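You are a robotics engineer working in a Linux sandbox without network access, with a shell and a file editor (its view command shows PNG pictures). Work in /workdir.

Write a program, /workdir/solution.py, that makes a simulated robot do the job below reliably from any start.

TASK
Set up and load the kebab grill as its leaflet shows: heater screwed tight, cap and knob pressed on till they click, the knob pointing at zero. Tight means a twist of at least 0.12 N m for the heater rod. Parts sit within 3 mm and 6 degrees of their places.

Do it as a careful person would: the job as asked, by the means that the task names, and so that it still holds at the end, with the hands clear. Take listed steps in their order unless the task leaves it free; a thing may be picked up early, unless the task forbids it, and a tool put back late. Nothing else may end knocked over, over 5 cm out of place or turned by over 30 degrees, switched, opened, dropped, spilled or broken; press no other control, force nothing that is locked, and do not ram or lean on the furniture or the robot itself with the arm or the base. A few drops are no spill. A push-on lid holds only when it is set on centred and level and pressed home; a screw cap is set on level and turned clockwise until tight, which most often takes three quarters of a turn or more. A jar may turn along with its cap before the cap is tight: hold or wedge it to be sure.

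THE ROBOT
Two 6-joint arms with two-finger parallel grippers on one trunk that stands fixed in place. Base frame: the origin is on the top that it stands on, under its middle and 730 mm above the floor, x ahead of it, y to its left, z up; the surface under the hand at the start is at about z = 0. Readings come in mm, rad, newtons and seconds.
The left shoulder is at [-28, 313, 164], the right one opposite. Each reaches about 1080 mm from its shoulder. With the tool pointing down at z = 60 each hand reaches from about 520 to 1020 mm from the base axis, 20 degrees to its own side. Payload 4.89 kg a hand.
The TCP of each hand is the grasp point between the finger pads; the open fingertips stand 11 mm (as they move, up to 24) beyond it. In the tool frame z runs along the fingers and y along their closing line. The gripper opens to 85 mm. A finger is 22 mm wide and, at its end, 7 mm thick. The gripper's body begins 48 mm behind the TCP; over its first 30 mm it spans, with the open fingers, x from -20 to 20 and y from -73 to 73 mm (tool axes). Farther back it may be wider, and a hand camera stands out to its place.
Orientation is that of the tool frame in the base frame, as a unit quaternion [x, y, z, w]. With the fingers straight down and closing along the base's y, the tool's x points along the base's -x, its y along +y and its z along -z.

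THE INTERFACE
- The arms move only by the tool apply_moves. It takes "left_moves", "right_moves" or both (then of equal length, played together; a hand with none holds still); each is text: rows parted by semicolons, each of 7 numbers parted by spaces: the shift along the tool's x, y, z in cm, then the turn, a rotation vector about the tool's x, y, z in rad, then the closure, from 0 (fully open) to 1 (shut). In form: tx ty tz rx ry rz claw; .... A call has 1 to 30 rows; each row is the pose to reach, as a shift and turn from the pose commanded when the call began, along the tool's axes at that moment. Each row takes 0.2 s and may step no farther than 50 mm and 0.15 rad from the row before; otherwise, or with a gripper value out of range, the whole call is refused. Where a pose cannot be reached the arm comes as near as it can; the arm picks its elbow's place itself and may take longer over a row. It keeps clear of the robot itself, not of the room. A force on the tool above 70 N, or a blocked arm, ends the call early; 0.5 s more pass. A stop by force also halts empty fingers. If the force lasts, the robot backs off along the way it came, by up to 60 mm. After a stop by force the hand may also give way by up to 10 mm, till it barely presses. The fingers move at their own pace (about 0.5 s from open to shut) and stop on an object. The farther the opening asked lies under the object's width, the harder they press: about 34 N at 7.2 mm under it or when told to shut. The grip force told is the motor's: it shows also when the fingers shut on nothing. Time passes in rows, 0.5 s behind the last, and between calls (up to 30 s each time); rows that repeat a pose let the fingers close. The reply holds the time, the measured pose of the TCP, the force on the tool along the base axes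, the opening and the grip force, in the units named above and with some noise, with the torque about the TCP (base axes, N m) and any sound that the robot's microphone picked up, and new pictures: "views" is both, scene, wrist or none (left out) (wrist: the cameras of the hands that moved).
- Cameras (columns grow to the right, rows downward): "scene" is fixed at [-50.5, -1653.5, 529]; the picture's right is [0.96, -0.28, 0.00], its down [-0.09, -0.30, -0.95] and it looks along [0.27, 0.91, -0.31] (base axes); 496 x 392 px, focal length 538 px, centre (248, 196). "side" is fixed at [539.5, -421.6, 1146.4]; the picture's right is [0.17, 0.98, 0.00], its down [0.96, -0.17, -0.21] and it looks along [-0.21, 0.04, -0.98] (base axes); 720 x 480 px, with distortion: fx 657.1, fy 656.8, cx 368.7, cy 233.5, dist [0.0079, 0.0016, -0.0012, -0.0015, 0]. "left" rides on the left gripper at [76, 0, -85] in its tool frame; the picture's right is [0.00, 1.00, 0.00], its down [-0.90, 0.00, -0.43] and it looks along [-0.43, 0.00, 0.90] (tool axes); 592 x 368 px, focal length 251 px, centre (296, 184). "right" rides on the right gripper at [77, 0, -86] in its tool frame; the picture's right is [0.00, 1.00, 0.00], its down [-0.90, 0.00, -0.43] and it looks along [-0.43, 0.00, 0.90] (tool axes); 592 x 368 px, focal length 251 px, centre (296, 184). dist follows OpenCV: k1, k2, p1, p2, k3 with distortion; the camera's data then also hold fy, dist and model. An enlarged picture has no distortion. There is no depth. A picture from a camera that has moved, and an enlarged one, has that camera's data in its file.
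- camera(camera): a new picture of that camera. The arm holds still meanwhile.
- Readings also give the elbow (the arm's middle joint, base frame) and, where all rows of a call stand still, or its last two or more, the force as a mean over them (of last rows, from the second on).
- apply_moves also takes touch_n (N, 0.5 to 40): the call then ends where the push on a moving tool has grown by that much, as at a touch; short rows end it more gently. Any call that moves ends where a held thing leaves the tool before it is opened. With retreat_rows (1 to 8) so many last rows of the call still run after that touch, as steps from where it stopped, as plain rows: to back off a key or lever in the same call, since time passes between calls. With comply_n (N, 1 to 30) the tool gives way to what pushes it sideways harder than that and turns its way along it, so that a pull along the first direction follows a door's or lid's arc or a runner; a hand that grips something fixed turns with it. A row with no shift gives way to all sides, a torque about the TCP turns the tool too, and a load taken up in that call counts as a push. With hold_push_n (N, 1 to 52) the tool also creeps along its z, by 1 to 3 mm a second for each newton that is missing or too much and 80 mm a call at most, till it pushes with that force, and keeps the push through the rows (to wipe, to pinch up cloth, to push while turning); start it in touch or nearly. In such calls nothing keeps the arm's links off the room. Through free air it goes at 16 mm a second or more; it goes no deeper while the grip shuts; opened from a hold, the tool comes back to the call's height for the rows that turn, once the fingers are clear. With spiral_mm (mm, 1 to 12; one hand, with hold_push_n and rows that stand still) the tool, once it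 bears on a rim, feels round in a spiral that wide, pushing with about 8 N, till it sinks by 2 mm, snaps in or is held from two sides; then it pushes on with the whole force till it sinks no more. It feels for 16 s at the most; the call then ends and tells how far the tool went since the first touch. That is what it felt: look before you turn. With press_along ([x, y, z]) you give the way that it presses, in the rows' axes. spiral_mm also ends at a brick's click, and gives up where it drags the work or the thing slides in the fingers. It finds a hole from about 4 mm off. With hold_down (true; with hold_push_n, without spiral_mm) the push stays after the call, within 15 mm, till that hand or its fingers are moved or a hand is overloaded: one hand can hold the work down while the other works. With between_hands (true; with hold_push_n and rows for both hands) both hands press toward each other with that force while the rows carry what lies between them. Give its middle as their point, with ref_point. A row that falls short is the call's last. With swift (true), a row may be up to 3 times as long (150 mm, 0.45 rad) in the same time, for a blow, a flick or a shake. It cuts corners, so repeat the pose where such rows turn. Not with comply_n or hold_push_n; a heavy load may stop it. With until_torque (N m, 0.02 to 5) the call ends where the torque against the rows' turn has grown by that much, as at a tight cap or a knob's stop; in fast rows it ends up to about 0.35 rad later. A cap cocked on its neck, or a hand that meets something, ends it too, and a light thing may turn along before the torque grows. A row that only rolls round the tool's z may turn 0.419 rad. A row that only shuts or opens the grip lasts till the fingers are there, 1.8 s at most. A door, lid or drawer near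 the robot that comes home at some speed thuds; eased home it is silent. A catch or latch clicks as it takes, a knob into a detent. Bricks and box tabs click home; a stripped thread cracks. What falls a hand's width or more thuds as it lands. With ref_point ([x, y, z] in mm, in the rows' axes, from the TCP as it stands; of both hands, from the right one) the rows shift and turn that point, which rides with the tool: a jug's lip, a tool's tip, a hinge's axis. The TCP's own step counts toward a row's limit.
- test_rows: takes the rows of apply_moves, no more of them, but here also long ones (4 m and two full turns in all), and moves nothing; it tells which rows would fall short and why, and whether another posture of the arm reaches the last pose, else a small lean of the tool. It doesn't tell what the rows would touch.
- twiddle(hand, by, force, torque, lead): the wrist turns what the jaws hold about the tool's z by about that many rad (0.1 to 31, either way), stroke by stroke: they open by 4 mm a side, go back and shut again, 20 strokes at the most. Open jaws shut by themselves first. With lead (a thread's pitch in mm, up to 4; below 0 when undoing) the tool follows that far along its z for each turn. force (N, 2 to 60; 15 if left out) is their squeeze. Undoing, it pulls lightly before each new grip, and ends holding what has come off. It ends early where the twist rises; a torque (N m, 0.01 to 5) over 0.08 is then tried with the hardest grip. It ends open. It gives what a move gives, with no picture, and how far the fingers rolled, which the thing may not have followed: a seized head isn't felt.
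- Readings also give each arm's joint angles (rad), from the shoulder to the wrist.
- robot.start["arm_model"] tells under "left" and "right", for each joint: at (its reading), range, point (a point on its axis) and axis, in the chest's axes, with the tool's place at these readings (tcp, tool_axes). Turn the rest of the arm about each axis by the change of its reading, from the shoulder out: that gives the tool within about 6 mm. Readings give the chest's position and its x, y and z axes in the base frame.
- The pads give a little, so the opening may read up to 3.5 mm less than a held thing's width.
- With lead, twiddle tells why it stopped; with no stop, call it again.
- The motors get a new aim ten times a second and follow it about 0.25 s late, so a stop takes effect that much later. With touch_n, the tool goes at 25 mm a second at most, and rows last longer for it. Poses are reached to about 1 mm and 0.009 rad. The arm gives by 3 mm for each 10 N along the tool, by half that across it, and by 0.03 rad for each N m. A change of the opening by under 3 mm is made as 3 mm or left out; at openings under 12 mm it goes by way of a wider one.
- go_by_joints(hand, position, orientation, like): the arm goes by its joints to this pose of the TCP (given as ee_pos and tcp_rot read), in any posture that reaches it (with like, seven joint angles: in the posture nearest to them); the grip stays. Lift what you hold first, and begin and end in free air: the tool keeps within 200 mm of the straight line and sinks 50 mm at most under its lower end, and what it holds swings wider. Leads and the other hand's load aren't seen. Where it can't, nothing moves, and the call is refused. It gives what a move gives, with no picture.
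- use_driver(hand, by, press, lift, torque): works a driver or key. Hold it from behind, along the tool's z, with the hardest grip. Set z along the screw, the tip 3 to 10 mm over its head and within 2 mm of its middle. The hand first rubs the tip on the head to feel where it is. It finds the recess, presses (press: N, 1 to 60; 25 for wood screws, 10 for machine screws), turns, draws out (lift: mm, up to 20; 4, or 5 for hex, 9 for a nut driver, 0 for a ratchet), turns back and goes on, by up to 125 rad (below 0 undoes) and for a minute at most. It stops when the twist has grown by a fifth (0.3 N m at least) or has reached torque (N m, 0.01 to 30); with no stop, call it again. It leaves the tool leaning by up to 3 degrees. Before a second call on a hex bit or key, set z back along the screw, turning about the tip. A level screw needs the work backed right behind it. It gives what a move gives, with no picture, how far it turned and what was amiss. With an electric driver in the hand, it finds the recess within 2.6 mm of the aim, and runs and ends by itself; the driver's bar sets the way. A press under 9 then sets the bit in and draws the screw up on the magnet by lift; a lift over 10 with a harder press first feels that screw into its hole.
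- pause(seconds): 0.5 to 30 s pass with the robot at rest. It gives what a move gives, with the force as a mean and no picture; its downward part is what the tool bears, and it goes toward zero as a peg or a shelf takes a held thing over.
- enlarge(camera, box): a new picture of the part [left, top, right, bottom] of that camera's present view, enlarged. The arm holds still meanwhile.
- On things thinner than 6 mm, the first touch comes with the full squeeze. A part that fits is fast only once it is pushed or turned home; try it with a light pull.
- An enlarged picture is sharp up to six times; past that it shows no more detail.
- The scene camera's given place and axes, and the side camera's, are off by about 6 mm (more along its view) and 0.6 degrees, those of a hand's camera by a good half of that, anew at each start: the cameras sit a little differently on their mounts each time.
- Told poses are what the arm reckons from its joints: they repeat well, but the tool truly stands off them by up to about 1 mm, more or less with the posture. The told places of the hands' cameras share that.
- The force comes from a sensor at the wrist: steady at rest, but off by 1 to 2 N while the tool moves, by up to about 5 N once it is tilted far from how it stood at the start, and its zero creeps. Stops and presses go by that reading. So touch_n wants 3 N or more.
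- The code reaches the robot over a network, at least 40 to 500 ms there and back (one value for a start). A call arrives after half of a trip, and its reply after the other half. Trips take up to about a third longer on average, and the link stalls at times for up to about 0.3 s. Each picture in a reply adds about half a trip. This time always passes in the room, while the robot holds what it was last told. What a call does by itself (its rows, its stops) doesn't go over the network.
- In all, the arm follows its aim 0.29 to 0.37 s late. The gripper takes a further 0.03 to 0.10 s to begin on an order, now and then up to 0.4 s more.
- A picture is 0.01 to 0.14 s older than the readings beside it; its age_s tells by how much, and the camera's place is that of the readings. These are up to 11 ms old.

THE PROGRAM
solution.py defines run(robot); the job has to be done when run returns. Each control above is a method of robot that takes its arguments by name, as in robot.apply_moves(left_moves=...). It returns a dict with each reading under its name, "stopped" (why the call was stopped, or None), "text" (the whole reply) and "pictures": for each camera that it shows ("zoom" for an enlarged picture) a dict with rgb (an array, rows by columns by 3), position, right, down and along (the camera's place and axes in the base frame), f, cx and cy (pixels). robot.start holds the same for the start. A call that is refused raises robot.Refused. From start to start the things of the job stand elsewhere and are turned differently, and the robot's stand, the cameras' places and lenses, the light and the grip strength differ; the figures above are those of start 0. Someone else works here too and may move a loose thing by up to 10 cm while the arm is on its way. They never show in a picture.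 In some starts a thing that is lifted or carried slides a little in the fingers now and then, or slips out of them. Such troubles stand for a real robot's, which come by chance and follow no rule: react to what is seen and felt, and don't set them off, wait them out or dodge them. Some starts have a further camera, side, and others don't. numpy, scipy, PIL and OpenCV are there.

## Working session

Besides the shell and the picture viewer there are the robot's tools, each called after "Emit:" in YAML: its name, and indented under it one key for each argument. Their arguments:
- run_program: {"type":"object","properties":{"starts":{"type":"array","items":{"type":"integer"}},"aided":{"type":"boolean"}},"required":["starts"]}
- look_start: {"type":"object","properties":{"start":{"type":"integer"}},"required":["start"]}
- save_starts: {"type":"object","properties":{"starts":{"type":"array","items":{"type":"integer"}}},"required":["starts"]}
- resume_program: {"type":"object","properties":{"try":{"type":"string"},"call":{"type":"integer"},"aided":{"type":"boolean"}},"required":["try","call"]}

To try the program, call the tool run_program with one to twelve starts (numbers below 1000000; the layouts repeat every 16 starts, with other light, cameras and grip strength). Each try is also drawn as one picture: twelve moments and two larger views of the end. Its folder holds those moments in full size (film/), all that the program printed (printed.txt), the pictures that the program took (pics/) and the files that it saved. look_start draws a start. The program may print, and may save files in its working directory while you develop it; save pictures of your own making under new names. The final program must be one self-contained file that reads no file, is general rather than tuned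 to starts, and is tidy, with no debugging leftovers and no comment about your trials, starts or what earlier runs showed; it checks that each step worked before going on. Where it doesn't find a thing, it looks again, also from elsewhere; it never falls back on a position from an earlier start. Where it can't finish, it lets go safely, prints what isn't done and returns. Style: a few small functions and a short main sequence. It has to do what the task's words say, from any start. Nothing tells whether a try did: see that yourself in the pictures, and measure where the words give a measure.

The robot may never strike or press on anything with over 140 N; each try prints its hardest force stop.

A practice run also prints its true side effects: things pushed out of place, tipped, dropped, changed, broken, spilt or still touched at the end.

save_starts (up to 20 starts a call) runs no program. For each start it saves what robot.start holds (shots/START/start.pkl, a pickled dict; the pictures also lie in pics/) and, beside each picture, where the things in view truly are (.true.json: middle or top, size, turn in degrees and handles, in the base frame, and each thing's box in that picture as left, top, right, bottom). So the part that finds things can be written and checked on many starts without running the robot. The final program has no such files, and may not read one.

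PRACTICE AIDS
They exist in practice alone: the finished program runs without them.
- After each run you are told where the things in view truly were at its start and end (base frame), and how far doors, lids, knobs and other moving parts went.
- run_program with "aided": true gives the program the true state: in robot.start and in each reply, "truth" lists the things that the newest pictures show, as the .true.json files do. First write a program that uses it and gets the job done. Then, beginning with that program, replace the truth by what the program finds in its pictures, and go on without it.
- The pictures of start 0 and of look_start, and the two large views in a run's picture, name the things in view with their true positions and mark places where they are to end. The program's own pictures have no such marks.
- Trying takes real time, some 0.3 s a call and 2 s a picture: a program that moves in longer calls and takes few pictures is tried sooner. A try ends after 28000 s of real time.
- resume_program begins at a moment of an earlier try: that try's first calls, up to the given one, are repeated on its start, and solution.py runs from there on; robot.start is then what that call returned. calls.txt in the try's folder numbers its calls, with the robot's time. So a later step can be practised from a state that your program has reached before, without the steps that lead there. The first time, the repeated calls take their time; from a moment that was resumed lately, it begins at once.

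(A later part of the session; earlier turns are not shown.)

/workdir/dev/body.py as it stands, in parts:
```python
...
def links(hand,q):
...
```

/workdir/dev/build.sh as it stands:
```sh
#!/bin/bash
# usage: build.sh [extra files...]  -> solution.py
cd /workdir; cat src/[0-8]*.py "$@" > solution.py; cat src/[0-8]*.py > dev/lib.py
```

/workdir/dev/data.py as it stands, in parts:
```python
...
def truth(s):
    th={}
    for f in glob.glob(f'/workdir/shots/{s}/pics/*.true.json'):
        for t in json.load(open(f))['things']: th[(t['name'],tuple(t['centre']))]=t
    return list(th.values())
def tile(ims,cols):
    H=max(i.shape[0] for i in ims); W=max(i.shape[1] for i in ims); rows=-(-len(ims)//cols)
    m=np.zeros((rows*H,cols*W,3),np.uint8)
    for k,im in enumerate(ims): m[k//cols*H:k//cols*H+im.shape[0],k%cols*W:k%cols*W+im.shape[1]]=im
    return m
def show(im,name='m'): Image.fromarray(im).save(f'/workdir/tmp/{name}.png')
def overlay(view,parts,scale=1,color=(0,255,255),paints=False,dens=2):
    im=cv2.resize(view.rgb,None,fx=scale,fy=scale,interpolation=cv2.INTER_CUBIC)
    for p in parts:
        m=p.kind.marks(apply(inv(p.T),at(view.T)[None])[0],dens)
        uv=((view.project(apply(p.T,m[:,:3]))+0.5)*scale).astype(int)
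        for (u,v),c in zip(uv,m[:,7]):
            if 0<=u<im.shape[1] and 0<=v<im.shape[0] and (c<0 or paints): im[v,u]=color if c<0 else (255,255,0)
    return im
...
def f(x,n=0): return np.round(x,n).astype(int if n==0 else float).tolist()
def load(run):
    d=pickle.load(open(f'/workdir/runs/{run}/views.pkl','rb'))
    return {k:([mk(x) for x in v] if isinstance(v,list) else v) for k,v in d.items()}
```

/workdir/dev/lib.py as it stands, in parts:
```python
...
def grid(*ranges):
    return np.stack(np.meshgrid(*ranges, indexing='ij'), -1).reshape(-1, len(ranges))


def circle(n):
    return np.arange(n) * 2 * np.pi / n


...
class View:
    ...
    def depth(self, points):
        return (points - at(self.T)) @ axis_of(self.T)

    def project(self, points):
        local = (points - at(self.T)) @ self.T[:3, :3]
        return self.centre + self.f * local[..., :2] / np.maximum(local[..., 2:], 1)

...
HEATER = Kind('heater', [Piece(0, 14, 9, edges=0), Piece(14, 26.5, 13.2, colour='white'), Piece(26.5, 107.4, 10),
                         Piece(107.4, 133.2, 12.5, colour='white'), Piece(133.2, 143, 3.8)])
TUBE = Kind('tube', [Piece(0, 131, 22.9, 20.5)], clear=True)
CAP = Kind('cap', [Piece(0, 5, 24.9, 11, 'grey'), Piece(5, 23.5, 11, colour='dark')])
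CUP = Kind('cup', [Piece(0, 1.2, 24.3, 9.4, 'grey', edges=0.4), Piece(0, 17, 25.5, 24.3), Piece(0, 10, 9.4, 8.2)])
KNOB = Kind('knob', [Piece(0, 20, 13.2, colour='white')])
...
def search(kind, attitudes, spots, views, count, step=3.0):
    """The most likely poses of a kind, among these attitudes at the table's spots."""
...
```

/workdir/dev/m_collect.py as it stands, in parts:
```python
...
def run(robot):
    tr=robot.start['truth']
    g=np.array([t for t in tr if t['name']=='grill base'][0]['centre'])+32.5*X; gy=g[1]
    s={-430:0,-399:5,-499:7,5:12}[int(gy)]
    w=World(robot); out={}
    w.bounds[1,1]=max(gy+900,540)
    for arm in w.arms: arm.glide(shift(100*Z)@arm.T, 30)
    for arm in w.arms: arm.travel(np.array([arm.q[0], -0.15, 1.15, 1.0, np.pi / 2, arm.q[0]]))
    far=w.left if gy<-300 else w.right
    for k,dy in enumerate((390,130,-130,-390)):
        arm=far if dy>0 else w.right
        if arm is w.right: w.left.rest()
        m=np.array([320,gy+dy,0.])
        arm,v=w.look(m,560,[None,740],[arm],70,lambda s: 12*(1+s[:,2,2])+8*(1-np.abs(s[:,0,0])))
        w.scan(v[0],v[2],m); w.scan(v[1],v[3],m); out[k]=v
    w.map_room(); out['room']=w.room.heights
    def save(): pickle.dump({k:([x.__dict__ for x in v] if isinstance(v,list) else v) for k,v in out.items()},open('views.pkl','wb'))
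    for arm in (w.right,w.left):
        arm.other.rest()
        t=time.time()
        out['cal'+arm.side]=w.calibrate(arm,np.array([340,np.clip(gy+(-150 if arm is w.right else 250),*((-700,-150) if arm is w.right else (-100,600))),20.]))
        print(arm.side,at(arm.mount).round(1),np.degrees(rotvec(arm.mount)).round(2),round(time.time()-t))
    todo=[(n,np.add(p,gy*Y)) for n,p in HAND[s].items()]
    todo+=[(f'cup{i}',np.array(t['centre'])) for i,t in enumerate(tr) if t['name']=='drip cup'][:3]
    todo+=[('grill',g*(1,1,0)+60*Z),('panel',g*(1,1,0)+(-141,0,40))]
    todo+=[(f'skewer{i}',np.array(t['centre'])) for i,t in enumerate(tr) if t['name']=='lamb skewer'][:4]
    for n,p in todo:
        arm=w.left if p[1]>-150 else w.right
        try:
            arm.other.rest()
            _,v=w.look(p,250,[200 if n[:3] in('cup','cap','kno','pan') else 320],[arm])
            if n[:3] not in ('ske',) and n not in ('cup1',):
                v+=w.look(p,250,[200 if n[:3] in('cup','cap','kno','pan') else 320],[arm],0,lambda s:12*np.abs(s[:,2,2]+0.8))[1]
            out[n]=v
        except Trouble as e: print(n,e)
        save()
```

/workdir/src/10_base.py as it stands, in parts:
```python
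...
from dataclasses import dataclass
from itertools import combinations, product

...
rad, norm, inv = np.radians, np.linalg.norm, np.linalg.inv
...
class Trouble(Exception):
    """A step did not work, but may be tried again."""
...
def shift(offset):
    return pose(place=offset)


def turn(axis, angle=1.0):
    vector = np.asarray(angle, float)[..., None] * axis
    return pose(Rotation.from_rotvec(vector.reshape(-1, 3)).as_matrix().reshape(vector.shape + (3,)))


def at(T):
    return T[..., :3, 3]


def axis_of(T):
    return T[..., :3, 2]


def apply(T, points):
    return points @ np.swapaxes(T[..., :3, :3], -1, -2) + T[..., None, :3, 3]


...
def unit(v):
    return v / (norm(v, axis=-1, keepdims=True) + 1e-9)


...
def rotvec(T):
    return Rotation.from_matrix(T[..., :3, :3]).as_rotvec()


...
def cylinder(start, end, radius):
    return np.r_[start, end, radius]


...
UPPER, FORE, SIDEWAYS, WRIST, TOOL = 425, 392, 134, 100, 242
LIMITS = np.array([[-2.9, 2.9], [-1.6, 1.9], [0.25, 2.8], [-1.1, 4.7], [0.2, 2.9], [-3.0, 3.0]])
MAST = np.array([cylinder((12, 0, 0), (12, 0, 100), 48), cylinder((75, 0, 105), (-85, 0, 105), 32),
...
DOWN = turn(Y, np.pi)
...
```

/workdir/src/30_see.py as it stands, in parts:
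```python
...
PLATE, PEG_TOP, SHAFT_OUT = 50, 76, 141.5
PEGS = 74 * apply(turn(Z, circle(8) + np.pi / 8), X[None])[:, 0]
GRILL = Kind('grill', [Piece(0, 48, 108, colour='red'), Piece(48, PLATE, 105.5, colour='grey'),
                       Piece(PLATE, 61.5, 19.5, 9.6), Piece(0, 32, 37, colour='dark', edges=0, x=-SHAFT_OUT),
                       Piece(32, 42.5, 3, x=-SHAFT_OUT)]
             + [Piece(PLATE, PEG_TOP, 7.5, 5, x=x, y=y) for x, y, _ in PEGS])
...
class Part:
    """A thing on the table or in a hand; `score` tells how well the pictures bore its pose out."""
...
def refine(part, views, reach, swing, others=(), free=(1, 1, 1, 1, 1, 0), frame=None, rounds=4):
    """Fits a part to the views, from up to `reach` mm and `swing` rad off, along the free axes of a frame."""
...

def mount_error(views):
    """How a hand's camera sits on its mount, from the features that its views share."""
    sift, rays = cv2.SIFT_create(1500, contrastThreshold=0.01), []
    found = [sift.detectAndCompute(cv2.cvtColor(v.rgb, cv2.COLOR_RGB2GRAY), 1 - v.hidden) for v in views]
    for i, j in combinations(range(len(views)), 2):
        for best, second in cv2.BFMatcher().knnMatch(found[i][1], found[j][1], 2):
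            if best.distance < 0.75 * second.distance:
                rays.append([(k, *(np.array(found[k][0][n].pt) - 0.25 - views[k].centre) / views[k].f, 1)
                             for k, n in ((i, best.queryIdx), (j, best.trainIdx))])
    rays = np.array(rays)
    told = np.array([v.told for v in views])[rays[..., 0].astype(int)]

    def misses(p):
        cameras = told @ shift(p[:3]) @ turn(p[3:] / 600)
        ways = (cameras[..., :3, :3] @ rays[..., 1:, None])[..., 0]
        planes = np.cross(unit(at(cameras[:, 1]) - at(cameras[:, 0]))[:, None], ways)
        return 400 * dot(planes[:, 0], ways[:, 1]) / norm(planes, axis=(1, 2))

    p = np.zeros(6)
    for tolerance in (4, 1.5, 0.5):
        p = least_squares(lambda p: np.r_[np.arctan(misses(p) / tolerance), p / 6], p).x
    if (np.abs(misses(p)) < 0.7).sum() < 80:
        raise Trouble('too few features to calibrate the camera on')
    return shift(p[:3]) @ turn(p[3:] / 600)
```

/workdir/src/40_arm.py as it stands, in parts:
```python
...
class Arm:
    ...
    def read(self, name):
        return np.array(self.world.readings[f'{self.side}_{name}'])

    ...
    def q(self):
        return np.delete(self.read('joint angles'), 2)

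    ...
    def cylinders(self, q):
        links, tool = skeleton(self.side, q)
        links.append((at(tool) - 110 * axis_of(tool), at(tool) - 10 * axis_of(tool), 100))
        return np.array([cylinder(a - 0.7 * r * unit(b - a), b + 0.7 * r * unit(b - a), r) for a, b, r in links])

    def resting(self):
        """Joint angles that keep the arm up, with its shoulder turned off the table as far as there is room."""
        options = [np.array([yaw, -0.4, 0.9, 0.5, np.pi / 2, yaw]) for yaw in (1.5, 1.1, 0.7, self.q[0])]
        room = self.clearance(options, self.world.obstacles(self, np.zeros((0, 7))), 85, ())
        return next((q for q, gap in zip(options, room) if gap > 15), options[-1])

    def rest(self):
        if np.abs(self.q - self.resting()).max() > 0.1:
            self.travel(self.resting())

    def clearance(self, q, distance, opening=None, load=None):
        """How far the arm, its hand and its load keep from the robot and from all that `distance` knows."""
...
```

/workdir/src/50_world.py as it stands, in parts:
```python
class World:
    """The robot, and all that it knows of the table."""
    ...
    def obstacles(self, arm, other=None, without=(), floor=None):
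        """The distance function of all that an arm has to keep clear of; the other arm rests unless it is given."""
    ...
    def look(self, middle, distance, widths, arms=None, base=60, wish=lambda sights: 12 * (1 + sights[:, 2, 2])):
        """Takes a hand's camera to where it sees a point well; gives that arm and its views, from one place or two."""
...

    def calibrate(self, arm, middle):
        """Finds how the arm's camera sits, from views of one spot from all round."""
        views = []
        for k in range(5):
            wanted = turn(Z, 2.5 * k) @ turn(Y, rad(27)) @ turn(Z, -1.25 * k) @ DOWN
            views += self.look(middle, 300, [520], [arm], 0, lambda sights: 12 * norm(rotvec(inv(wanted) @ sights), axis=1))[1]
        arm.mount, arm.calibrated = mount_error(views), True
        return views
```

View /workdir/tmp/m.png

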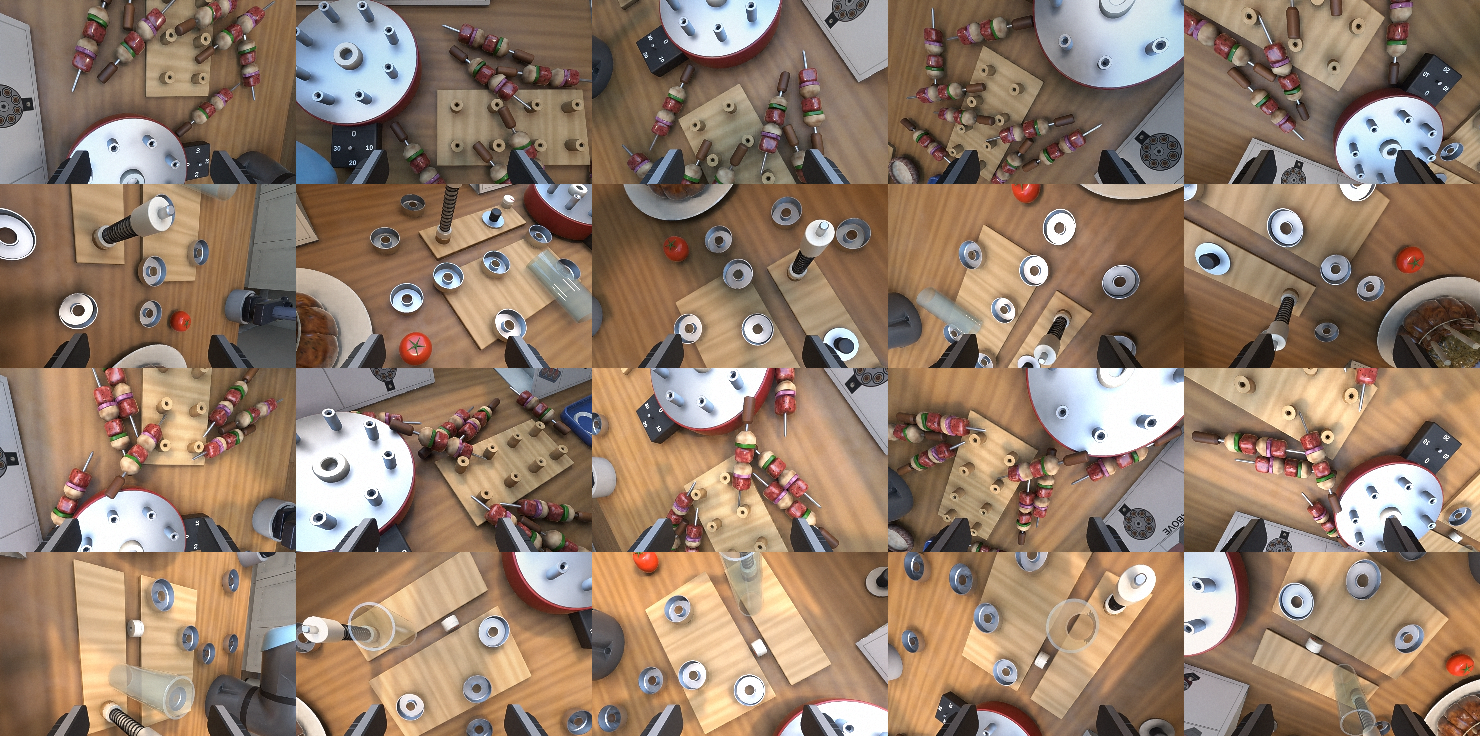

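```bash
cd /workdir && python3 - <<'EOF'
s=open('src/30_see.py').read()
a=s.index("def mount_error(views):")
s=s[:a]+'''def mount_error(views, grill):
    """How a hand's camera sits on its mount, from where its views show the grill's pegs."""
    marks = PEGS + PEG_TOP * Z
    fits = [refine(grill, [view], 12, 0.04, free=np.ones(6), rounds=7) for view in views]
    seen = [(view, apply(inv(view.T) @ fit.T, marks)) for view, fit in zip(views, fits) if fit.score > 0.25]
    if len(seen) < 4:
        raise Trouble('the grill did not show well enough to calibrate on')

    def misses(p):
        pegs = apply(grill.T @ shift(p[6:8] @ [X, Y]) @ turn(Z, p[8] / 100), marks)
        cameras = [view.told @ shift(p[:3]) @ turn(p[3:6] / 600) for view, _ in seen]
        sights = [unit(apply(inv(camera), pegs)) - unit(local) for camera, (_, local) in zip(cameras, seen)]
        return np.r_[300 * np.ravel(sights), p[:6] / 8]

    p = least_squares(misses, np.zeros(9), loss='soft_l1', f_scale=0.5).x
    return shift(p[:3]) @ turn(p[3:6] / 600)
'''
open('src/30_see.py','w').write(s)
s=open('src/10_base.py').read().replace("from itertools import combinations, product","from itertools import product")
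open('src/10_base.py','w').write(s)
s=open('src/50_world.py').read()
a=s.index("    def calibrate(")
s=s[:a]+'''    def calibrate(self, arm):
        """Finds how the arm's camera sits, from views of the grill from all round."""
        views, middle = [], at(self.grill.T) + PLATE * Z
        for k in range(5):
            wanted = turn(Z, 2.5 * k) @ turn(Y, rad(20)) @ turn(Z, -1.25 * k) @ DOWN
            views += self.look(middle, 230 + 110 * (k % 2), [390], [arm], 0,
                               lambda sights: 12 * norm(rotvec(inv(wanted) @ sights), axis=1))[1]
        arm.mount, arm.calibrated = mount_error(views, self.grill), True
        for view in self.views + views:
            view.T = view.told @ arm.mount if view.side == arm.side else view.T
        return views
'''
open('src/50_world.py','w').write(s)
s=open('src/40_arm.py').read()
a=s.index("        options = [np.array([yaw, -0.4"); b=s.index("    def rest(self)")
s=s[:a]+'''        options = [np.array([yaw, -0.4, 0.9, 0.5, np.pi / 2, yaw]) for yaw in (1.5, 1.1, 0.7, 0.3, -0.1, -0.9, -1.3)]
        room = self.clearance(options, self.world.obstacles(self, np.zeros((0, 7))), 85, ())
        return options[np.argmax(np.minimum(room, 15))]

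'''+s[b:]
open('src/40_arm.py','w').write(s)
s=open('dev/m_collect.py').read()
s=s.replace("w=World(robot); out={}","w=World(Logged(robot)); out={}; w.grill=Part(GRILL,shift(g*(1,1,0)))")
a=s.index("        out['cal'+arm.side]="); b=s.index("        print(arm.side,at(arm.mount)")
s=s[:a]+"        out['cal'+arm.side]=w.calibrate(arm); save()\n"+s[b:]
s=s.replace("print(n,e)","print(n,str(e)[:150])")
open('dev/m_collect.py','w').write(s)
EOF
cat > dev/log.py <<'EOF'

import time as _time, re as _re
_LOG=open('log.txt','w')
def note(*a):
    print(*[np.round(x,2).tolist() if isinstance(x,(np.ndarray,float)) else x for x in a],file=_LOG,flush=True)
class Logged:
    def __init__(self,robot): self.r,self.start,self.Refused,self.n=robot,robot.start,robot.Refused,0
    def __getattr__(self,name):
        def call(**k):
            self.n+=1
            side=next((s for s in('left','right') if s+'_moves' in k),k.get('hand',k.get('camera')))
            opts={a:b for a,b in k.items() if not a.endswith('_moves') and a not in('hand','camera','views')}
            try: r=getattr(self.r,name)(**k)
            except self.Refused as e:
                self.n-=1; note('REFUSED',name,e); raise
            line=f'#{self.n} {name} {side or ""} {opts or ""}'
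            if side and side+'_ee_pos' in r:
                rows=k.get(side+'_moves','').split(';')
                line+=f" rows={len(rows)} last=[{' '.join('%.2f'%float(v) for v in rows[-1].split())}] t={r['clock']} p={r[side+'_ee_pos']} q={[round(v,2) for i,v in enumerate(r[side+'_joint angles']) if i!=2]} F={r[side+'_ft_force']} M={r[side+'_torque']} o={r[side+'_opening']} g={r[side+'_gripper_force']}"
            known=('clock','left_','right_','chest','pictures','picture')
            rest=[l for l in r.get('text','').split('\n') if l.strip() and not l.startswith(known)] if name not in('camera','enlarge') else []
            note(line,'|',' / '.join(rest)[:500])
            return r
        return call
EOF
dev/build.sh dev/log.py dev/m_collect.py
```

```text
(no output)
```

Emit:
run_program:
  starts: [0,5]
  aided: true

```text
start 0: the program crashed; ended at 27 s after 17 calls; force stops 0; side effects: none; picture: runs/013_start0/film.png
truly, at the start (base frame, mm): grill base middle [333.0, -430.0, 38.0], turned -92.0 degrees; drip cup middle [240.0, -243.0, 19.0], turned 90.0 degrees; lamb skewer middle [145.0, -753.0, 17.0], turned 135.0 degrees; drip cup middle [481.0, 47.0, 9.0], turned 11.0 degrees; lamb skewer middle [357.0, -692.0, 16.0], turned -149.0 degrees; drip cup middle [41.0, -205.0, 9.0], turned 142.0 degrees; lamb skewer middle [225.0, -494.0, 35.0], turned -116.0 degrees; drip cup middle [320.0, -188.0, 19.0], turned -97.0 degrees; lamb skewer middle [254.0, -531.0, 40.0], turned 6.0 degrees; drip cup middle [240.0, -100.0, 19.0], turned 90.0 degrees; lamb skewer middle [168.0, -674.0, 22.0], turned 126.0 degrees; drip cup middle [316.0, -101.0, 19.0], turned 90.0 degrees; lamb skewer middle [473.0, -596.0, 15.0],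 turned -34.0 degrees; drip cup middle [155.0, -206.0, 9.0], turned 5.0 degrees; lamb skewer middle [143.0, -564.0, 15.0], turned 25.0 degrees; drip cup middle [218.0, -24.0, 19.0], turned -119.0 degrees
truly, at the end (base frame, mm): grill base middle [333.0, -430.0, 38.0], turned -92.0 degrees; drip cup middle [240.0, -243.0, 19.0], turned 90.0 degrees; lamb skewer middle [145.0, -753.0, 17.0], turned 135.0 degrees; drip cup middle [481.0, 47.0, 9.0], turned 11.0 degrees; lamb skewer middle [357.0, -692.0, 16.0], turned -149.0 degrees; drip cup middle [41.0, -205.0, 9.0], turned 142.0 degrees; lamb skewer middle [225.0, -494.0, 35.0], turned -116.0 degrees; drip cup middle [320.0, -188.0, 19.0], turned -97.0 degrees; lamb skewer middle [254.0, -531.0, 40.0], turned 6.0 degrees; drip cup middle [240.0, -100.0, 19.0], turned 90.0 degrees; lamb skewer middle [168.0, -674.0, 22.0], turned 126.0 degrees; drip cup middle [316.0, -101.0, 19.0], turned 90.0 degrees; lamb skewer middle [473.0, -596.0, 15.0], turned -34.0 degrees; drip cup middle [155.0, -206.0, 9.0], turned 5.0 degrees; lamb skewer middle [143.0, -564.0, 15.0], turned 25.0 degrees; drip cup middle [218.0, -24.0, 19.0], turned -119.0 degrees
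Traceback (most recent call last):
  File "solution.py", line 842, in run
    arm,v=w.look(m,560,[None,740],[arm],70,lambda s: 12*(1+s[:,2,2])+8*(1-np.abs(s[:,0,0])))
          ~~~~~~^^^^^^^^^^^^^^^^^^^^^^^^^^^^^^^^^^^^^^^^^^^^^^^^^^^^^^^^^^^^^^^^^^^^^^^^^^^^
  File "solution.py", line 777, in look
    arm.follow([arm.q, q[1]]) if k else arm.travel(q[0])
    ~~~~~~~~~~^^^^^^^^^^^^^^^
  File "solution.py", line 624, in follow
    raise Trouble(f"the {self.side} arm was held up: {reply['stopped']}")
<run_path>.Trouble: the left arm was held up: None

start 5: the program ran to its end; ended at 336 s after 180 calls; force stops 0; side effects: none; picture: runs/013_start5/film.png
truly, at the start (base frame, mm): grill base middle [336.0, -399.0, 38.0], turned -89.0 degrees; drip cup middle [237.0, -225.0, 19.0], turned 90.0 degrees; lamb skewer middle [401.0, -579.0, 15.0], turned 82.0 degrees; drip cup middle [528.0, -88.0, 9.0], turned 102.0 degrees; lamb skewer middle [308.0, -605.0, 31.0], turned -107.0 degrees; drip cup middle [237.0, -154.0, 19.0], turned 90.0 degrees; lamb skewer middle [389.0, -650.0, 16.0], turned -55.0 degrees; drip cup middle [109.0, -307.0, 9.0], turned -160.0 degrees; lamb skewer middle [207.0, -717.0, 25.0], turned -179.0 degrees; drip cup middle [306.0, -27.0, 19.0], turned 41.0 degrees; lamb skewer middle [165.0, -542.0, 15.0], turned -22.0 degrees; drip cup middle [138.0, -210.0, 9.0], turned 97.0 degrees; lamb skewer middle [276.0, -724.0, 51.0], turned 138.0 degrees; drip cup middle [15.0, -115.0, 9.0], turned 107.0 degrees; lamb skewer middle [223.0, -529.0, 23.0], turned -35.0 degrees; drip cup middle [420.0, 70.0, 9.0], turned -75.0 degrees
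truly, at the end (base frame, mm): grill base middle [336.0, -399.0, 38.0], turned -89.0 degrees; drip cup middle [237.0, -225.0, 19.0], turned 90.0 degrees; lamb skewer middle [401.0, -579.0, 15.0], turned 82.0 degrees; drip cup middle [528.0, -88.0, 9.0], turned 102.0 degrees; lamb skewer middle [308.0, -605.0, 31.0], turned -107.0 degrees; drip cup middle [237.0, -154.0, 19.0], turned 90.0 degrees; lamb skewer middle [389.0, -650.0, 16.0], turned -55.0 degrees; drip cup middle [109.0, -307.0, 9.0], turned -160.0 degrees; lamb skewer middle [207.0, -717.0, 25.0], turned -179.0 degrees; drip cup middle [306.0, -27.0, 19.0], turned 41.0 degrees; lamb skewer middle [165.0, -542.0, 15.0], turned -22.0 degrees; drip cup middle [138.0, -210.0, 9.0], turned 97.0 degrees; lamb skewer middle [276.0, -724.0, 51.0], turned 138.0 degrees; drip cup middle [15.0, -115.0, 9.0], turned 107.0 degrees; lamb skewer middle [223.0, -529.0, 23.0], turned -35.0 degrees; drip cup middle [420.0, 70.0, 9.0], turned -75.0 degrees
right [ 0.5  0.2 -4.4] [ 0.16 -0.29 -0.5 ] 22
left [ 5.   4.3 -7.4] [ 0.67 -0.38 -0.14] 26
```

```bash
cd /workdir && tail -6 runs/013_start0/log.txt | cut -c1-600; echo; grep -v "camera \|enlarge \|pause" runs/013_start5/log.txt | awk -F'|' '{print $2}' | sort | uniq -c | sort -rn | head -20 | cut -c1-300
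```

```text
#12 enlarge left {'box': [111, 30, 450, 240]} | 
#13 apply_moves left  rows=29 last=[-14.93 -0.02 -3.82 0.78 -0.00 -3.04 0.00] t=24.1 p=[356.0, -247.4, 457.1] q=[0.92, 0.48, 0.75, 1.43, 1.43, 2.51] F=[-0.2, 0.6, -0.6] M=[-0.1, -0.03, 0.0] o=85.2 g=0.2 | left joints allow a turn about the tool's z of: [5.411, -0.524]
#14 pause  {'seconds': 0.5} | 
#15 camera left  | 
#16 enlarge left {'box': [143, 28, 483, 239]} | 
#17 apply_moves left  rows=5 last=[-0.04 7.10 -0.06 -0.00 0.01 -0.00 0.00] t=26.9 p=[308.5, -247.9, 457.5] q=[0.98, 0.41, 0.85, 1.48, 1.43, 2.56] F=[-0.1, 0.6, -0.2] M=[-0.07, 0.0, -0.01] o=85.2 g=0.1 | left hand out of reach, approached as far as the arm can: row 4 (row 4: the arm would meet the other arm; short by 16.0 mm and 0.0 rad) / left joints allow a turn about the tool's z of: [0.0, 0.0]

      4  left joints allow a turn about the tool's z of: [2.967, -3.142]
      3  right joints allow a turn about the tool's z of: [5.411, -0.524]
      3  right joints allow a turn about the tool's z of: [5.236, -0.698]
      3  right joints allow a turn about the tool's z of: [4.014, -1.92]
      3  right joints allow a turn about the tool's z of: [1.396, -4.538]
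      3  left joints allow a turn about the tool's z of: [2.269, -3.665]
      2  right joints allow a turn about the tool's z of: [5.061, -0.873]
      2  right joints allow a turn about the tool's z of: [4.189, -1.745]
      2  right joints allow a turn about the tool's z of: [2.967, -2.967]
      2  right joints allow a turn about the tool's z of: [2.793, -3.142]
      2  right joints allow a turn about the tool's z of: [2.618, -3.316]
      2  left joints allow a turn about the tool's z of: [5.411, -0.524]
      2  left joints allow a turn about the tool's z of: [4.538, -1.396]
      2  left joints allow a turn about the tool's z of: [3.665, -2.269]
      2  left joints allow a turn about the tool's z of: [3.142, -2.967]
      2  left joints allow a turn about the tool's z of: [3.142, -2.793]
      2  left joints allow a turn about the tool's z of: [2.793, -3.142]
      2  left joints allow a turn about the tool's z of: [2.443, -3.665]
      1  right joints allow a turn about the tool's z of: [5.585, -0.524]
      1  right joints allow a turn about the tool's z of: [5.236, -0.873]
```

```bash
cd /workdir && python3 - <<'EOF'
s=open('src/40_arm.py').read()
s=s.replace('''        return np.array([cylinder(a - 0.7 * r * unit(b - a), b + 0.7 * r * unit(b - a), r) for a, b, r in links])
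''','''        links[2:] = [(a, b, r + 35) for a, b, r in links[2:]]
        return np.array([cylinder(a - 0.6 * r * unit(b - a), b + 0.6 * r * unit(b - a), r) for a, b, r in links])
''')
open('src/40_arm.py','w').write(s)
s=open('src/10_base.py').read().replace("[0.2, 2.9], [-3.0, 3.0]])","[0.2, 2.9], [-2.9, 2.9]])")
open('src/10_base.py','w').write(s)
s=open('dev/m_collect.py').read().replace("[arm.q[0], -0.15, 1.15, 1.0,","[arm.q[0], 0.05, 0.9, 0.95,")
open('dev/m_collect.py','w').write(s)
s=open('dev/log.py').read().replace("known=('clock',","known=('left joints','right joints','clock',")
open('dev/log.py','w').write(s)
EOF
dev/build.sh dev/log.py dev/m_collect.py; cat > tmp/t.py <<'EOF'
import sys; sys.path.insert(0,'/workdir/dev')
from data import *
d=load('013_start5'); g=Part(GRILL,shift([368.5,-399,0]))
ims=[]
for side in ('right','left'):
    vs=d['cal'+side]
    G=refine(g,vs,4,0.04,free=np.ones(6),rounds=5); print(side,f(at(G.T),1),f(np.degrees(rotvec(G.T)),2),G.score)
    for v in vs:
        p=refine(G,[v],3,0.02,free=(1,1,0,0,0,1)); q=refine(G,[v],6,0.04,free=np.ones(6),rounds=7)
        print('  ',f(at(p.T),1),f(p.score,2),f(at(q.T)+76*axis_of(q.T),1),f(q.score,2))
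    ims+=[overlay(v,[G]) for v in vs[:3]]
show(tile(ims,3))
EOF
python3 tmp/t.py
```

```text
right [368.2, -397.1, -0.3] [0.21, -0.12, 0.91] 0.5541076446336961
   [368.3, -397.1, -0.3] 0.44 [368.2, -397.4, 75.9] 0.44
   [367.8, -397.2, -0.3] 0.51 [367.9, -397.6, 75.6] 0.52
   [368.4, -397.0, -0.3] 0.49 [368.2, -397.4, 76.3] 0.49
   [367.8, -397.0, -0.3] 0.46 [367.8, -397.5, 75.5] 0.47
   [368.3, -397.0, -0.3] 0.5 [368.3, -397.3, 75.9] 0.5
left [369.2, -397.7, 0.1] [0.32, 0.06, 0.35] 0.5048758660249827
   [369.4, -397.6, 0.1] 0.44 [369.4, -398.0, 76.2] 0.44
   [369.2, -397.4, 0.1] 0.52 [369.3, -397.9, 75.9] 0.52
   [369.2, -397.6, 0.1] 0.53 [369.2, -398.0, 76.4] 0.54
   [369.3, -397.7, 0.1] 0.41 [369.4, -398.8, 74.7] 0.42
   [369.8, -397.6, 0.1] 0.5 [369.3, -398.0, 75.4] 0.53
```

View /workdir/tmp/m.png

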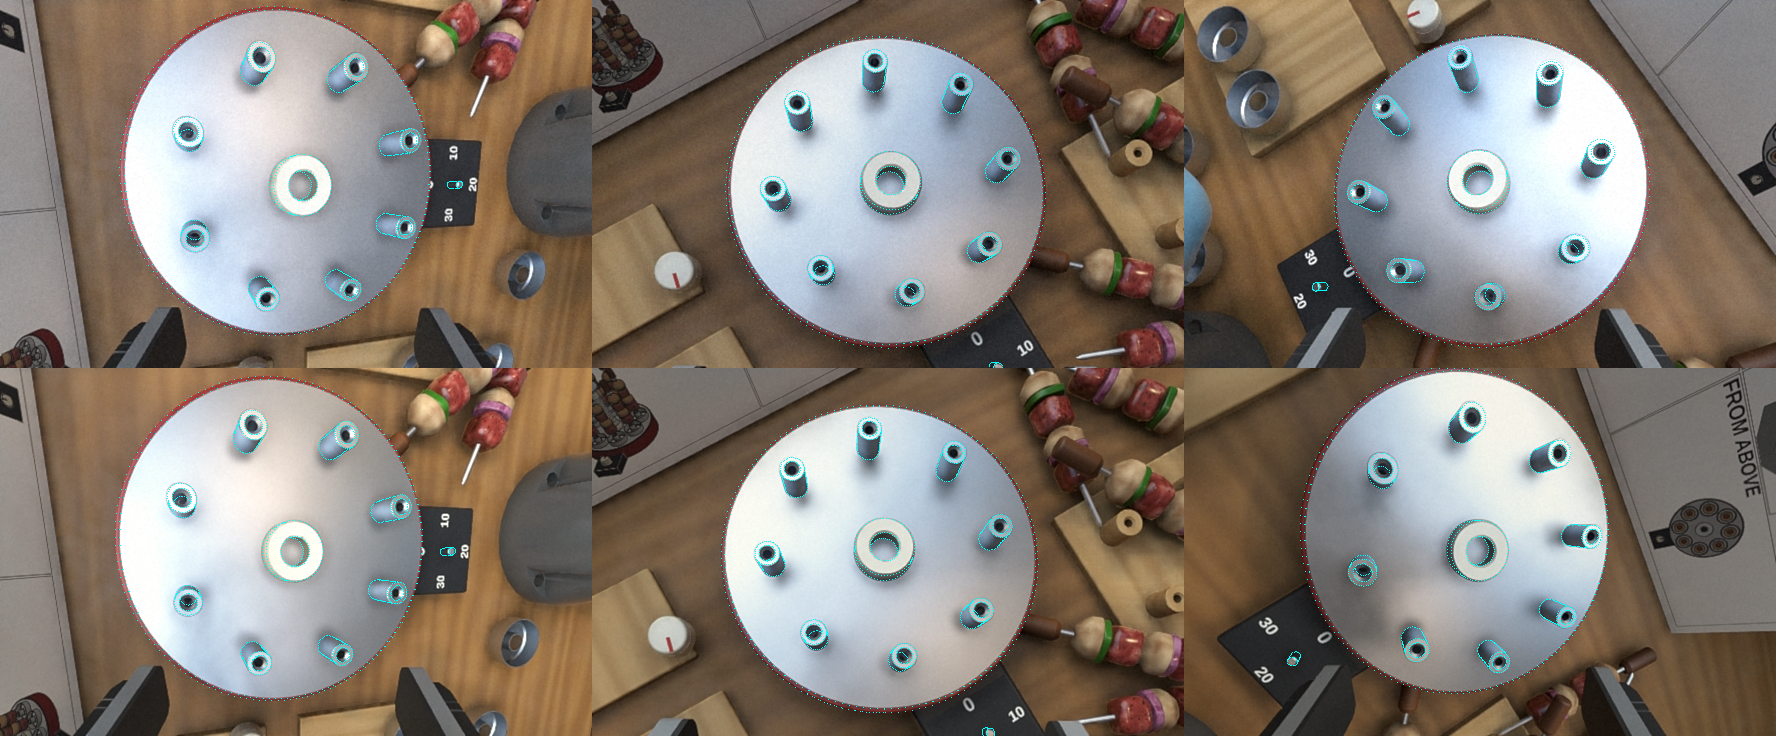

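```bash
cd /workdir && cat > tmp/t.py <<'EOF'
import sys; sys.path.insert(0,'/workdir/dev')
from data import *
d=load('013_start5'); gy=-399; print(d.keys())
def lying(kind,n): return shift(kind.radius*Z)@turn(Z,circle(n))@turn(Y,np.pi/2)@inv(kind.middle)
ims=[]
tr=truth(5)
for n,kind,c,att in (('heater',HEATER,(414,366+gy,12),[np.eye(4)]),('cap',CAP,(341,295+gy,10),[np.eye(4)]),('knob',KNOB,(399,159+gy,10),[np.eye(4)]),('tube',TUBE,(186,510+gy,0),lying(TUBE,64)),('cup1',CUP,(237,-225,10),[np.eye(4)]),('cup3',CUP,(528,-88,0),[np.eye(4)])):
    vs=d[n]
    sp=np.array(c)+grid(np.arange(-15,16,3.),np.arange(-15,16,3.),[0])
    p=search(kind,att,sp,vs,1)[0]
    p=refine(p,vs,6,0.12,rounds=6)
    print(n,f(at(p.T),1),f(axis_of(p.T),3),f(p.score,2))
    for v in vs[-2:]:
        c=v.project(p.middle).astype(int); w=int(max(kind.length*.55,kind.radius*1.5)*v.f/v.depth(p.middle)); sc=440/(2*w)
        im=overlay(v,[p],sc,dens=3); im=np.pad(im,((300,300),(300,300),(0,0))); c=(c*sc).astype(int)+300
        ims.append(im[c[1]-220:c[1]+220,c[0]-220:c[0]+220])
show(tile(ims,4))
EOF
python3 tmp/t.py
```

```text
dict_keys([0, 1, 2, 3, 'room', 'calright', 'calleft', 'heater', 'cap', 'knob', 'tube', 'cup1', 'cup3', 'cup5', 'grill', 'panel', 'skewer2', 'skewer4', 'skewer6', 'skewer8'])
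heater [416.1, -35.5, 12.6] [-0.002, -0.002, 1.0] 0.53
cap [340.8, -108.3, 13.6] [-0.011, -0.029, 1.0] 0.41
knob [395.8, -242.7, 8.6] [-0.017, -0.049, 0.999] 0.52
tube [209.6, 41.0, 21.6] [-0.347, 0.938, 0.006] 0.28
cup1 [235.6, -224.2, 14.5] [0.046, 0.037, 0.998] 0.78
cup3 [527.6, -87.0, 1.3] [0.038, 0.042, 0.998] 0.8
```

View /workdir/tmp/m.png

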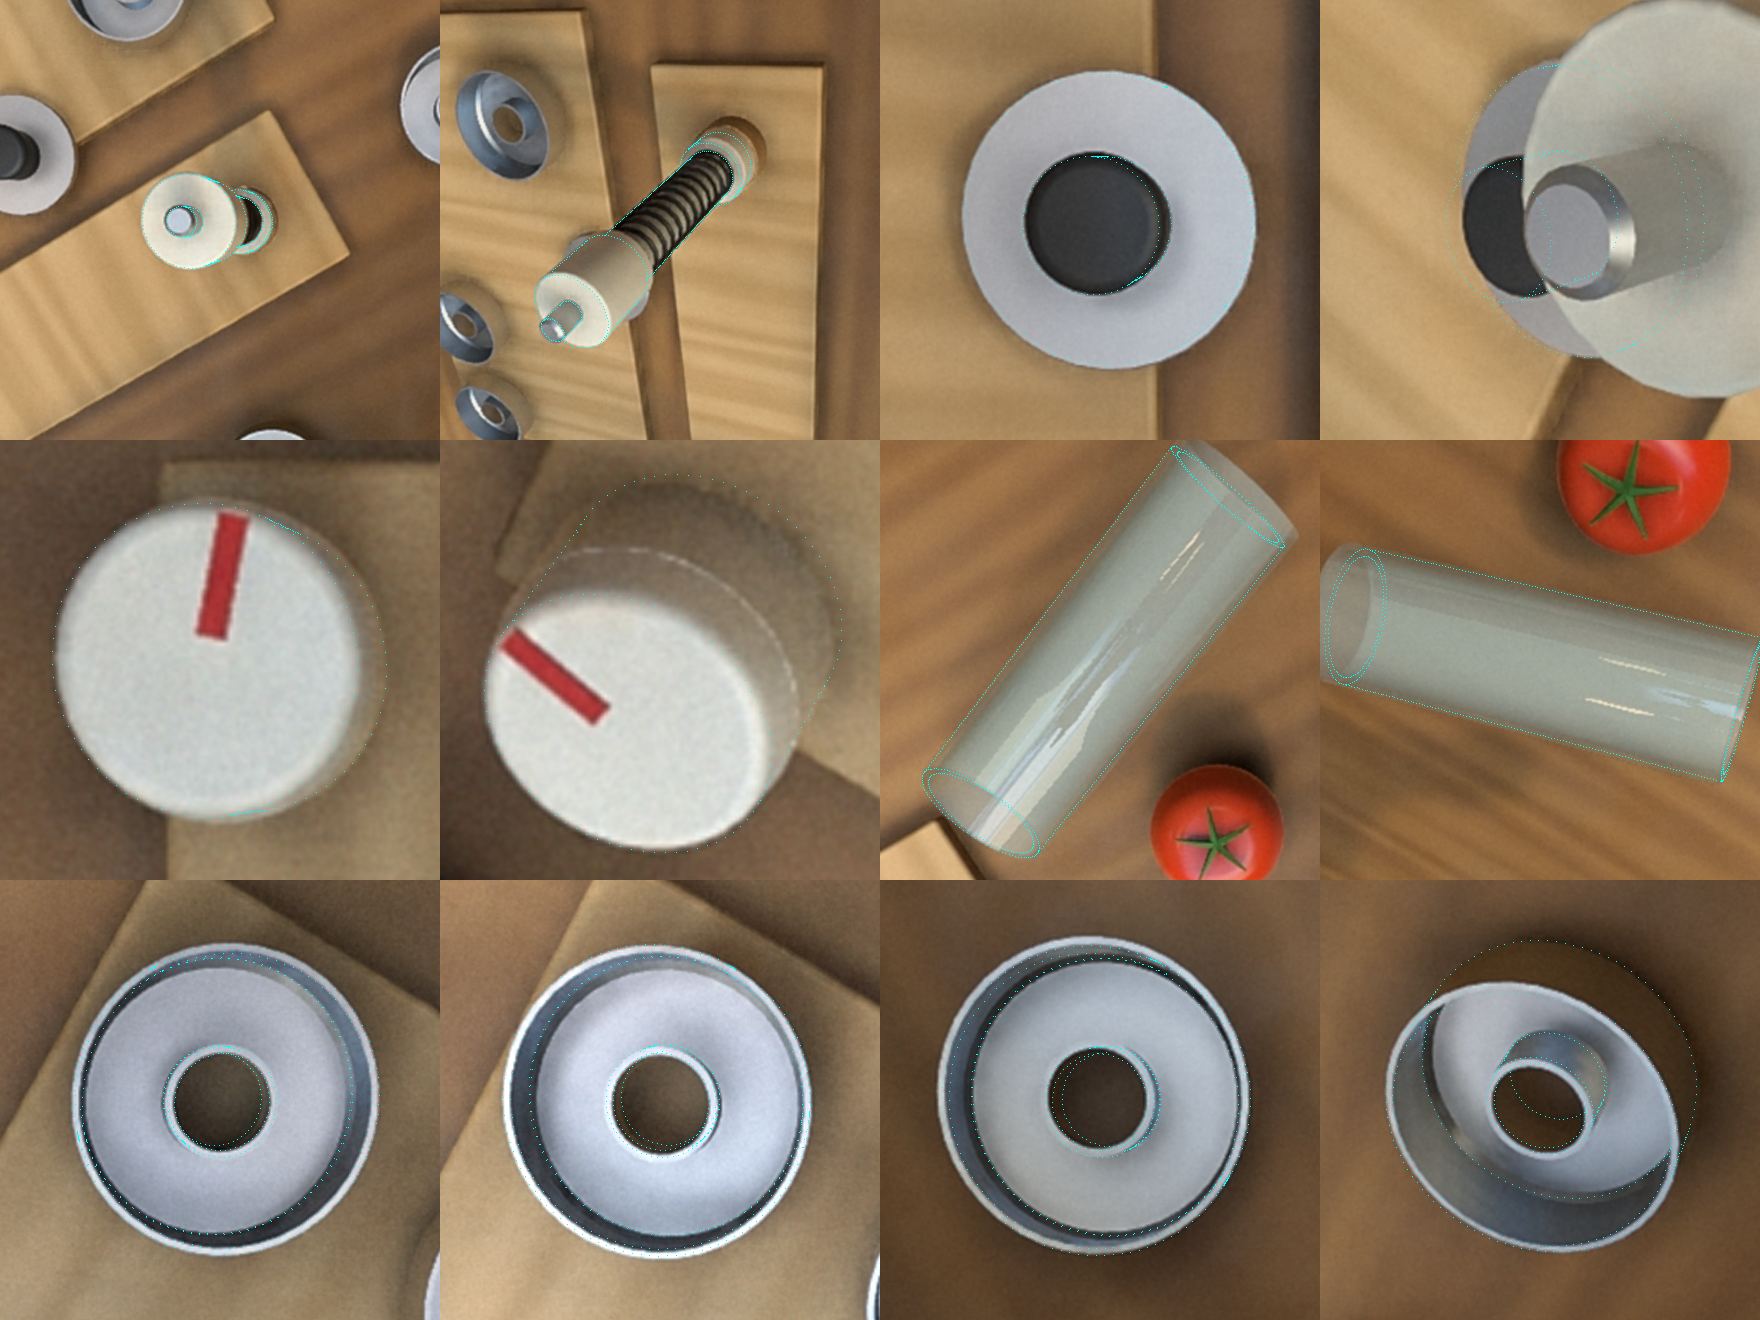

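Emit:
run_program:
  starts: [0,7,12]
  aided: true

```text
start 0: the program ran to its end; ended at 324 s after 182 calls; force stops 0; side effects: none; picture: runs/014_start0/film.png
truly, at the start (base frame, mm): grill base middle [333.0, -430.0, 38.0], turned -92.0 degrees; drip cup middle [240.0, -243.0, 19.0], turned 90.0 degrees; lamb skewer middle [145.0, -753.0, 17.0], turned 135.0 degrees; drip cup middle [481.0, 47.0, 9.0], turned 11.0 degrees; lamb skewer middle [357.0, -692.0, 16.0], turned -149.0 degrees; drip cup middle [41.0, -205.0, 9.0], turned 142.0 degrees; lamb skewer middle [225.0, -494.0, 35.0], turned -116.0 degrees; drip cup middle [320.0, -188.0, 19.0], turned -97.0 degrees; lamb skewer middle [254.0, -531.0, 40.0], turned 6.0 degrees; drip cup middle [240.0, -100.0, 19.0], turned 90.0 degrees; lamb skewer middle [168.0, -674.0, 22.0], turned 126.0 degrees; drip cup middle [316.0, -101.0, 19.0], turned 90.0 degrees; lamb skewer middle [473.0, -596.0, 15.0], turned -34.0 degrees; drip cup middle [155.0, -206.0, 9.0], turned 5.0 degrees; lamb skewer middle [143.0, -564.0, 15.0], turned 25.0 degrees; drip cup middle [218.0, -24.0, 19.0], turned -119.0 degrees
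truly, at the end (base frame, mm): grill base middle [333.0, -430.0, 38.0], turned -92.0 degrees; drip cup middle [240.0, -243.0, 19.0], turned 90.0 degrees; lamb skewer middle [145.0, -753.0, 17.0], turned 135.0 degrees; drip cup middle [481.0, 47.0, 9.0], turned 11.0 degrees; lamb skewer middle [357.0, -692.0, 16.0], turned -149.0 degrees; drip cup middle [41.0, -205.0, 9.0], turned 142.0 degrees; lamb skewer middle [225.0, -494.0, 35.0], turned -116.0 degrees; drip cup middle [320.0, -188.0, 19.0], turned -97.0 degrees; lamb skewer middle [254.0, -531.0, 40.0], turned 6.0 degrees; drip cup middle [240.0, -100.0, 19.0], turned 90.0 degrees; lamb skewer middle [168.0, -674.0, 22.0], turned 126.0 degrees; drip cup middle [316.0, -101.0, 19.0], turned 90.0 degrees; lamb skewer middle [473.0, -596.0, 15.0], turned -34.0 degrees; drip cup middle [155.0, -206.0, 9.0], turned 5.0 degrees; lamb skewer middle [143.0, -564.0, 15.0], turned 25.0 degrees; drip cup middle [218.0, -24.0, 19.0], turned -119.0 degrees
right [ 0.8 -2.4  3.2] [ 0.19 -0.08  0.19] 18
left [  2.6  -3.6 -10. ] [ 0.14  0.18 -0.04] 21

start 7: the program ran to its end; ended at 310 s after 181 calls; force stops 0; side effects: none; picture: runs/014_start7/film.png
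truly, at the start (base frame, mm): grill base middle [349.0, -499.0, 38.0], turned -89.0 degrees; drip cup middle [237.0, -325.0, 19.0], turned 90.0 degrees; lamb skewer middle [162.0, -908.0, 15.0], turned -98.0 degrees; lamb skewer middle [225.0, -781.0, 29.0], turned 142.0 degrees; drip cup middle [333.0, -22.0, 9.0], turned 110.0 degrees; lamb skewer middle [365.0, -830.0, 15.0], turned 173.0 degrees; drip cup middle [317.0, -198.0, 19.0], turned -27.0 degrees; lamb skewer middle [176.0, -754.0, 32.0], turned 120.0 degrees; drip cup middle [528.0, -137.0, 9.0], turned -79.0 degrees; lamb skewer middle [361.0, -726.0, 21.0], turned -45.0 degrees; drip cup middle [460.0, -43.0, 9.0], turned -16.0 degrees; lamb skewer middle [118.0, -707.0, 15.0], turned 20.0 degrees; drip cup middle [211.0, -140.0, 19.0], turned 148.0 degrees; lamb skewer middle [430.0, -726.0, 15.0], turned -23.0 degrees; drip cup middle [333.0, -100.0, 19.0], turned -3.0 degrees; lamb skewer middle [207.0, -611.0, 15.0], turned 125.0 degrees
truly, at the end (base frame, mm): grill base middle [349.0, -499.0, 38.0], turned -89.0 degrees; drip cup middle [237.0, -325.0, 19.0], turned 90.0 degrees; lamb skewer middle [162.0, -908.0, 15.0], turned -98.0 degrees; drip cup middle [332.0, -340.0, 19.0], turned 94.0 degrees; lamb skewer middle [225.0, -781.0, 29.0], turned 142.0 degrees; drip cup middle [333.0, -22.0, 9.0], turned 110.0 degrees; lamb skewer middle [365.0, -830.0, 15.0], turned 173.0 degrees; drip cup middle [317.0, -198.0, 19.0], turned -27.0 degrees; lamb skewer middle [176.0, -754.0, 32.0], turned 120.0 degrees; drip cup middle [528.0, -137.0, 9.0], turned -79.0 degrees; lamb skewer middle [361.0, -726.0, 21.0], turned -45.0 degrees; drip cup middle [460.0, -43.0, 9.0], turned -16.0 degrees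; lamb skewer middle [118.0, -707.0, 15.0], turned 20.0 degrees; drip cup middle [211.0, -140.0, 19.0], turned 148.0 degrees; lamb skewer middle [430.0, -726.0, 15.0], turned -23.0 degrees; drip cup middle [333.0, -100.0, 19.0], turned -3.0 degrees
right [-3.3  1.3  1.9] [-0.11  0.13  0.66] 17
left [-1.8  1.2  2.4] [ 0.02  0.   -0.69] 21

start 12: the program ran to its end; ended at 376 s after 177 calls; force stops 0; side effects: none; picture: runs/014_start12/film.png
truly, at the start (base frame, mm): grill base middle [342.0, 5.0, 38.0], turned -90.0 degrees; drip cup middle [268.0, 370.0, 19.0], turned -60.0 degrees; lamb skewer middle [100.0, -240.0, 15.0], turned 115.0 degrees; drip cup middle [313.0, 175.0, 19.0], turned 90.0 degrees; lamb skewer middle [382.0, -269.0, 15.0], turned 20.0 degrees; drip cup middle [237.0, 246.0, 19.0], turned 90.0 degrees; lamb skewer middle [352.0, -434.0, 15.0], turned -80.0 degrees; drip cup middle [74.0, 103.0, 9.0], turned -130.0 degrees; lamb skewer middle [162.0, -260.0, 15.0], turned 141.0 degrees; drip cup middle [156.0, 281.0, 9.0], turned 143.0 degrees; lamb skewer middle [392.0, -205.0, 15.0], turned -161.0 degrees; drip cup middle [620.0, 307.0, 9.0], turned -179.0 degrees; lamb skewer middle [171.0, -181.0, 20.0], turned -68.0 degrees; drip cup middle [47.0, 257.0, 9.0], turned -154.0 degrees; lamb skewer middle [467.0, -83.0, 15.0], turned -28.0 degrees; drip cup middle [471.0, 472.0, 9.0], turned -10.0 degrees
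truly, at the end (base frame, mm): grill base middle [342.0, 5.0, 38.0], turned -90.0 degrees; drip cup middle [268.0, 370.0, 19.0], turned -60.0 degrees; lamb skewer middle [100.0, -240.0, 15.0], turned 115.0 degrees; drip cup middle [313.0, 175.0, 19.0], turned 90.0 degrees; lamb skewer middle [382.0, -269.0, 15.0], turned 20.0 degrees; drip cup middle [237.0, 246.0, 19.0], turned 90.0 degrees; lamb skewer middle [352.0, -434.0, 15.0], turned -80.0 degrees; drip cup middle [74.0, 103.0, 9.0], turned -130.0 degrees; lamb skewer middle [162.0, -260.0, 15.0], turned 141.0 degrees; drip cup middle [156.0, 281.0, 9.0], turned 143.0 degrees; lamb skewer middle [392.0, -205.0, 15.0], turned -161.0 degrees; drip cup middle [620.0, 307.0, 9.0], turned -179.0 degrees; lamb skewer middle [171.0, -181.0, 20.0], turned -68.0 degrees; drip cup middle [47.0, 257.0, 9.0], turned -154.0 degrees; lamb skewer middle [467.0, -83.0, 15.0], turned -28.0 degrees; drip cup middle [471.0, 472.0, 9.0], turned -10.0 degrees
right [ 5.9  0.9 -0.4] [ 0.04 -0.12  0.46] 22
left [-0.7 -0.6  1.5] [ 0.03 -0.19  0.41] 24
```

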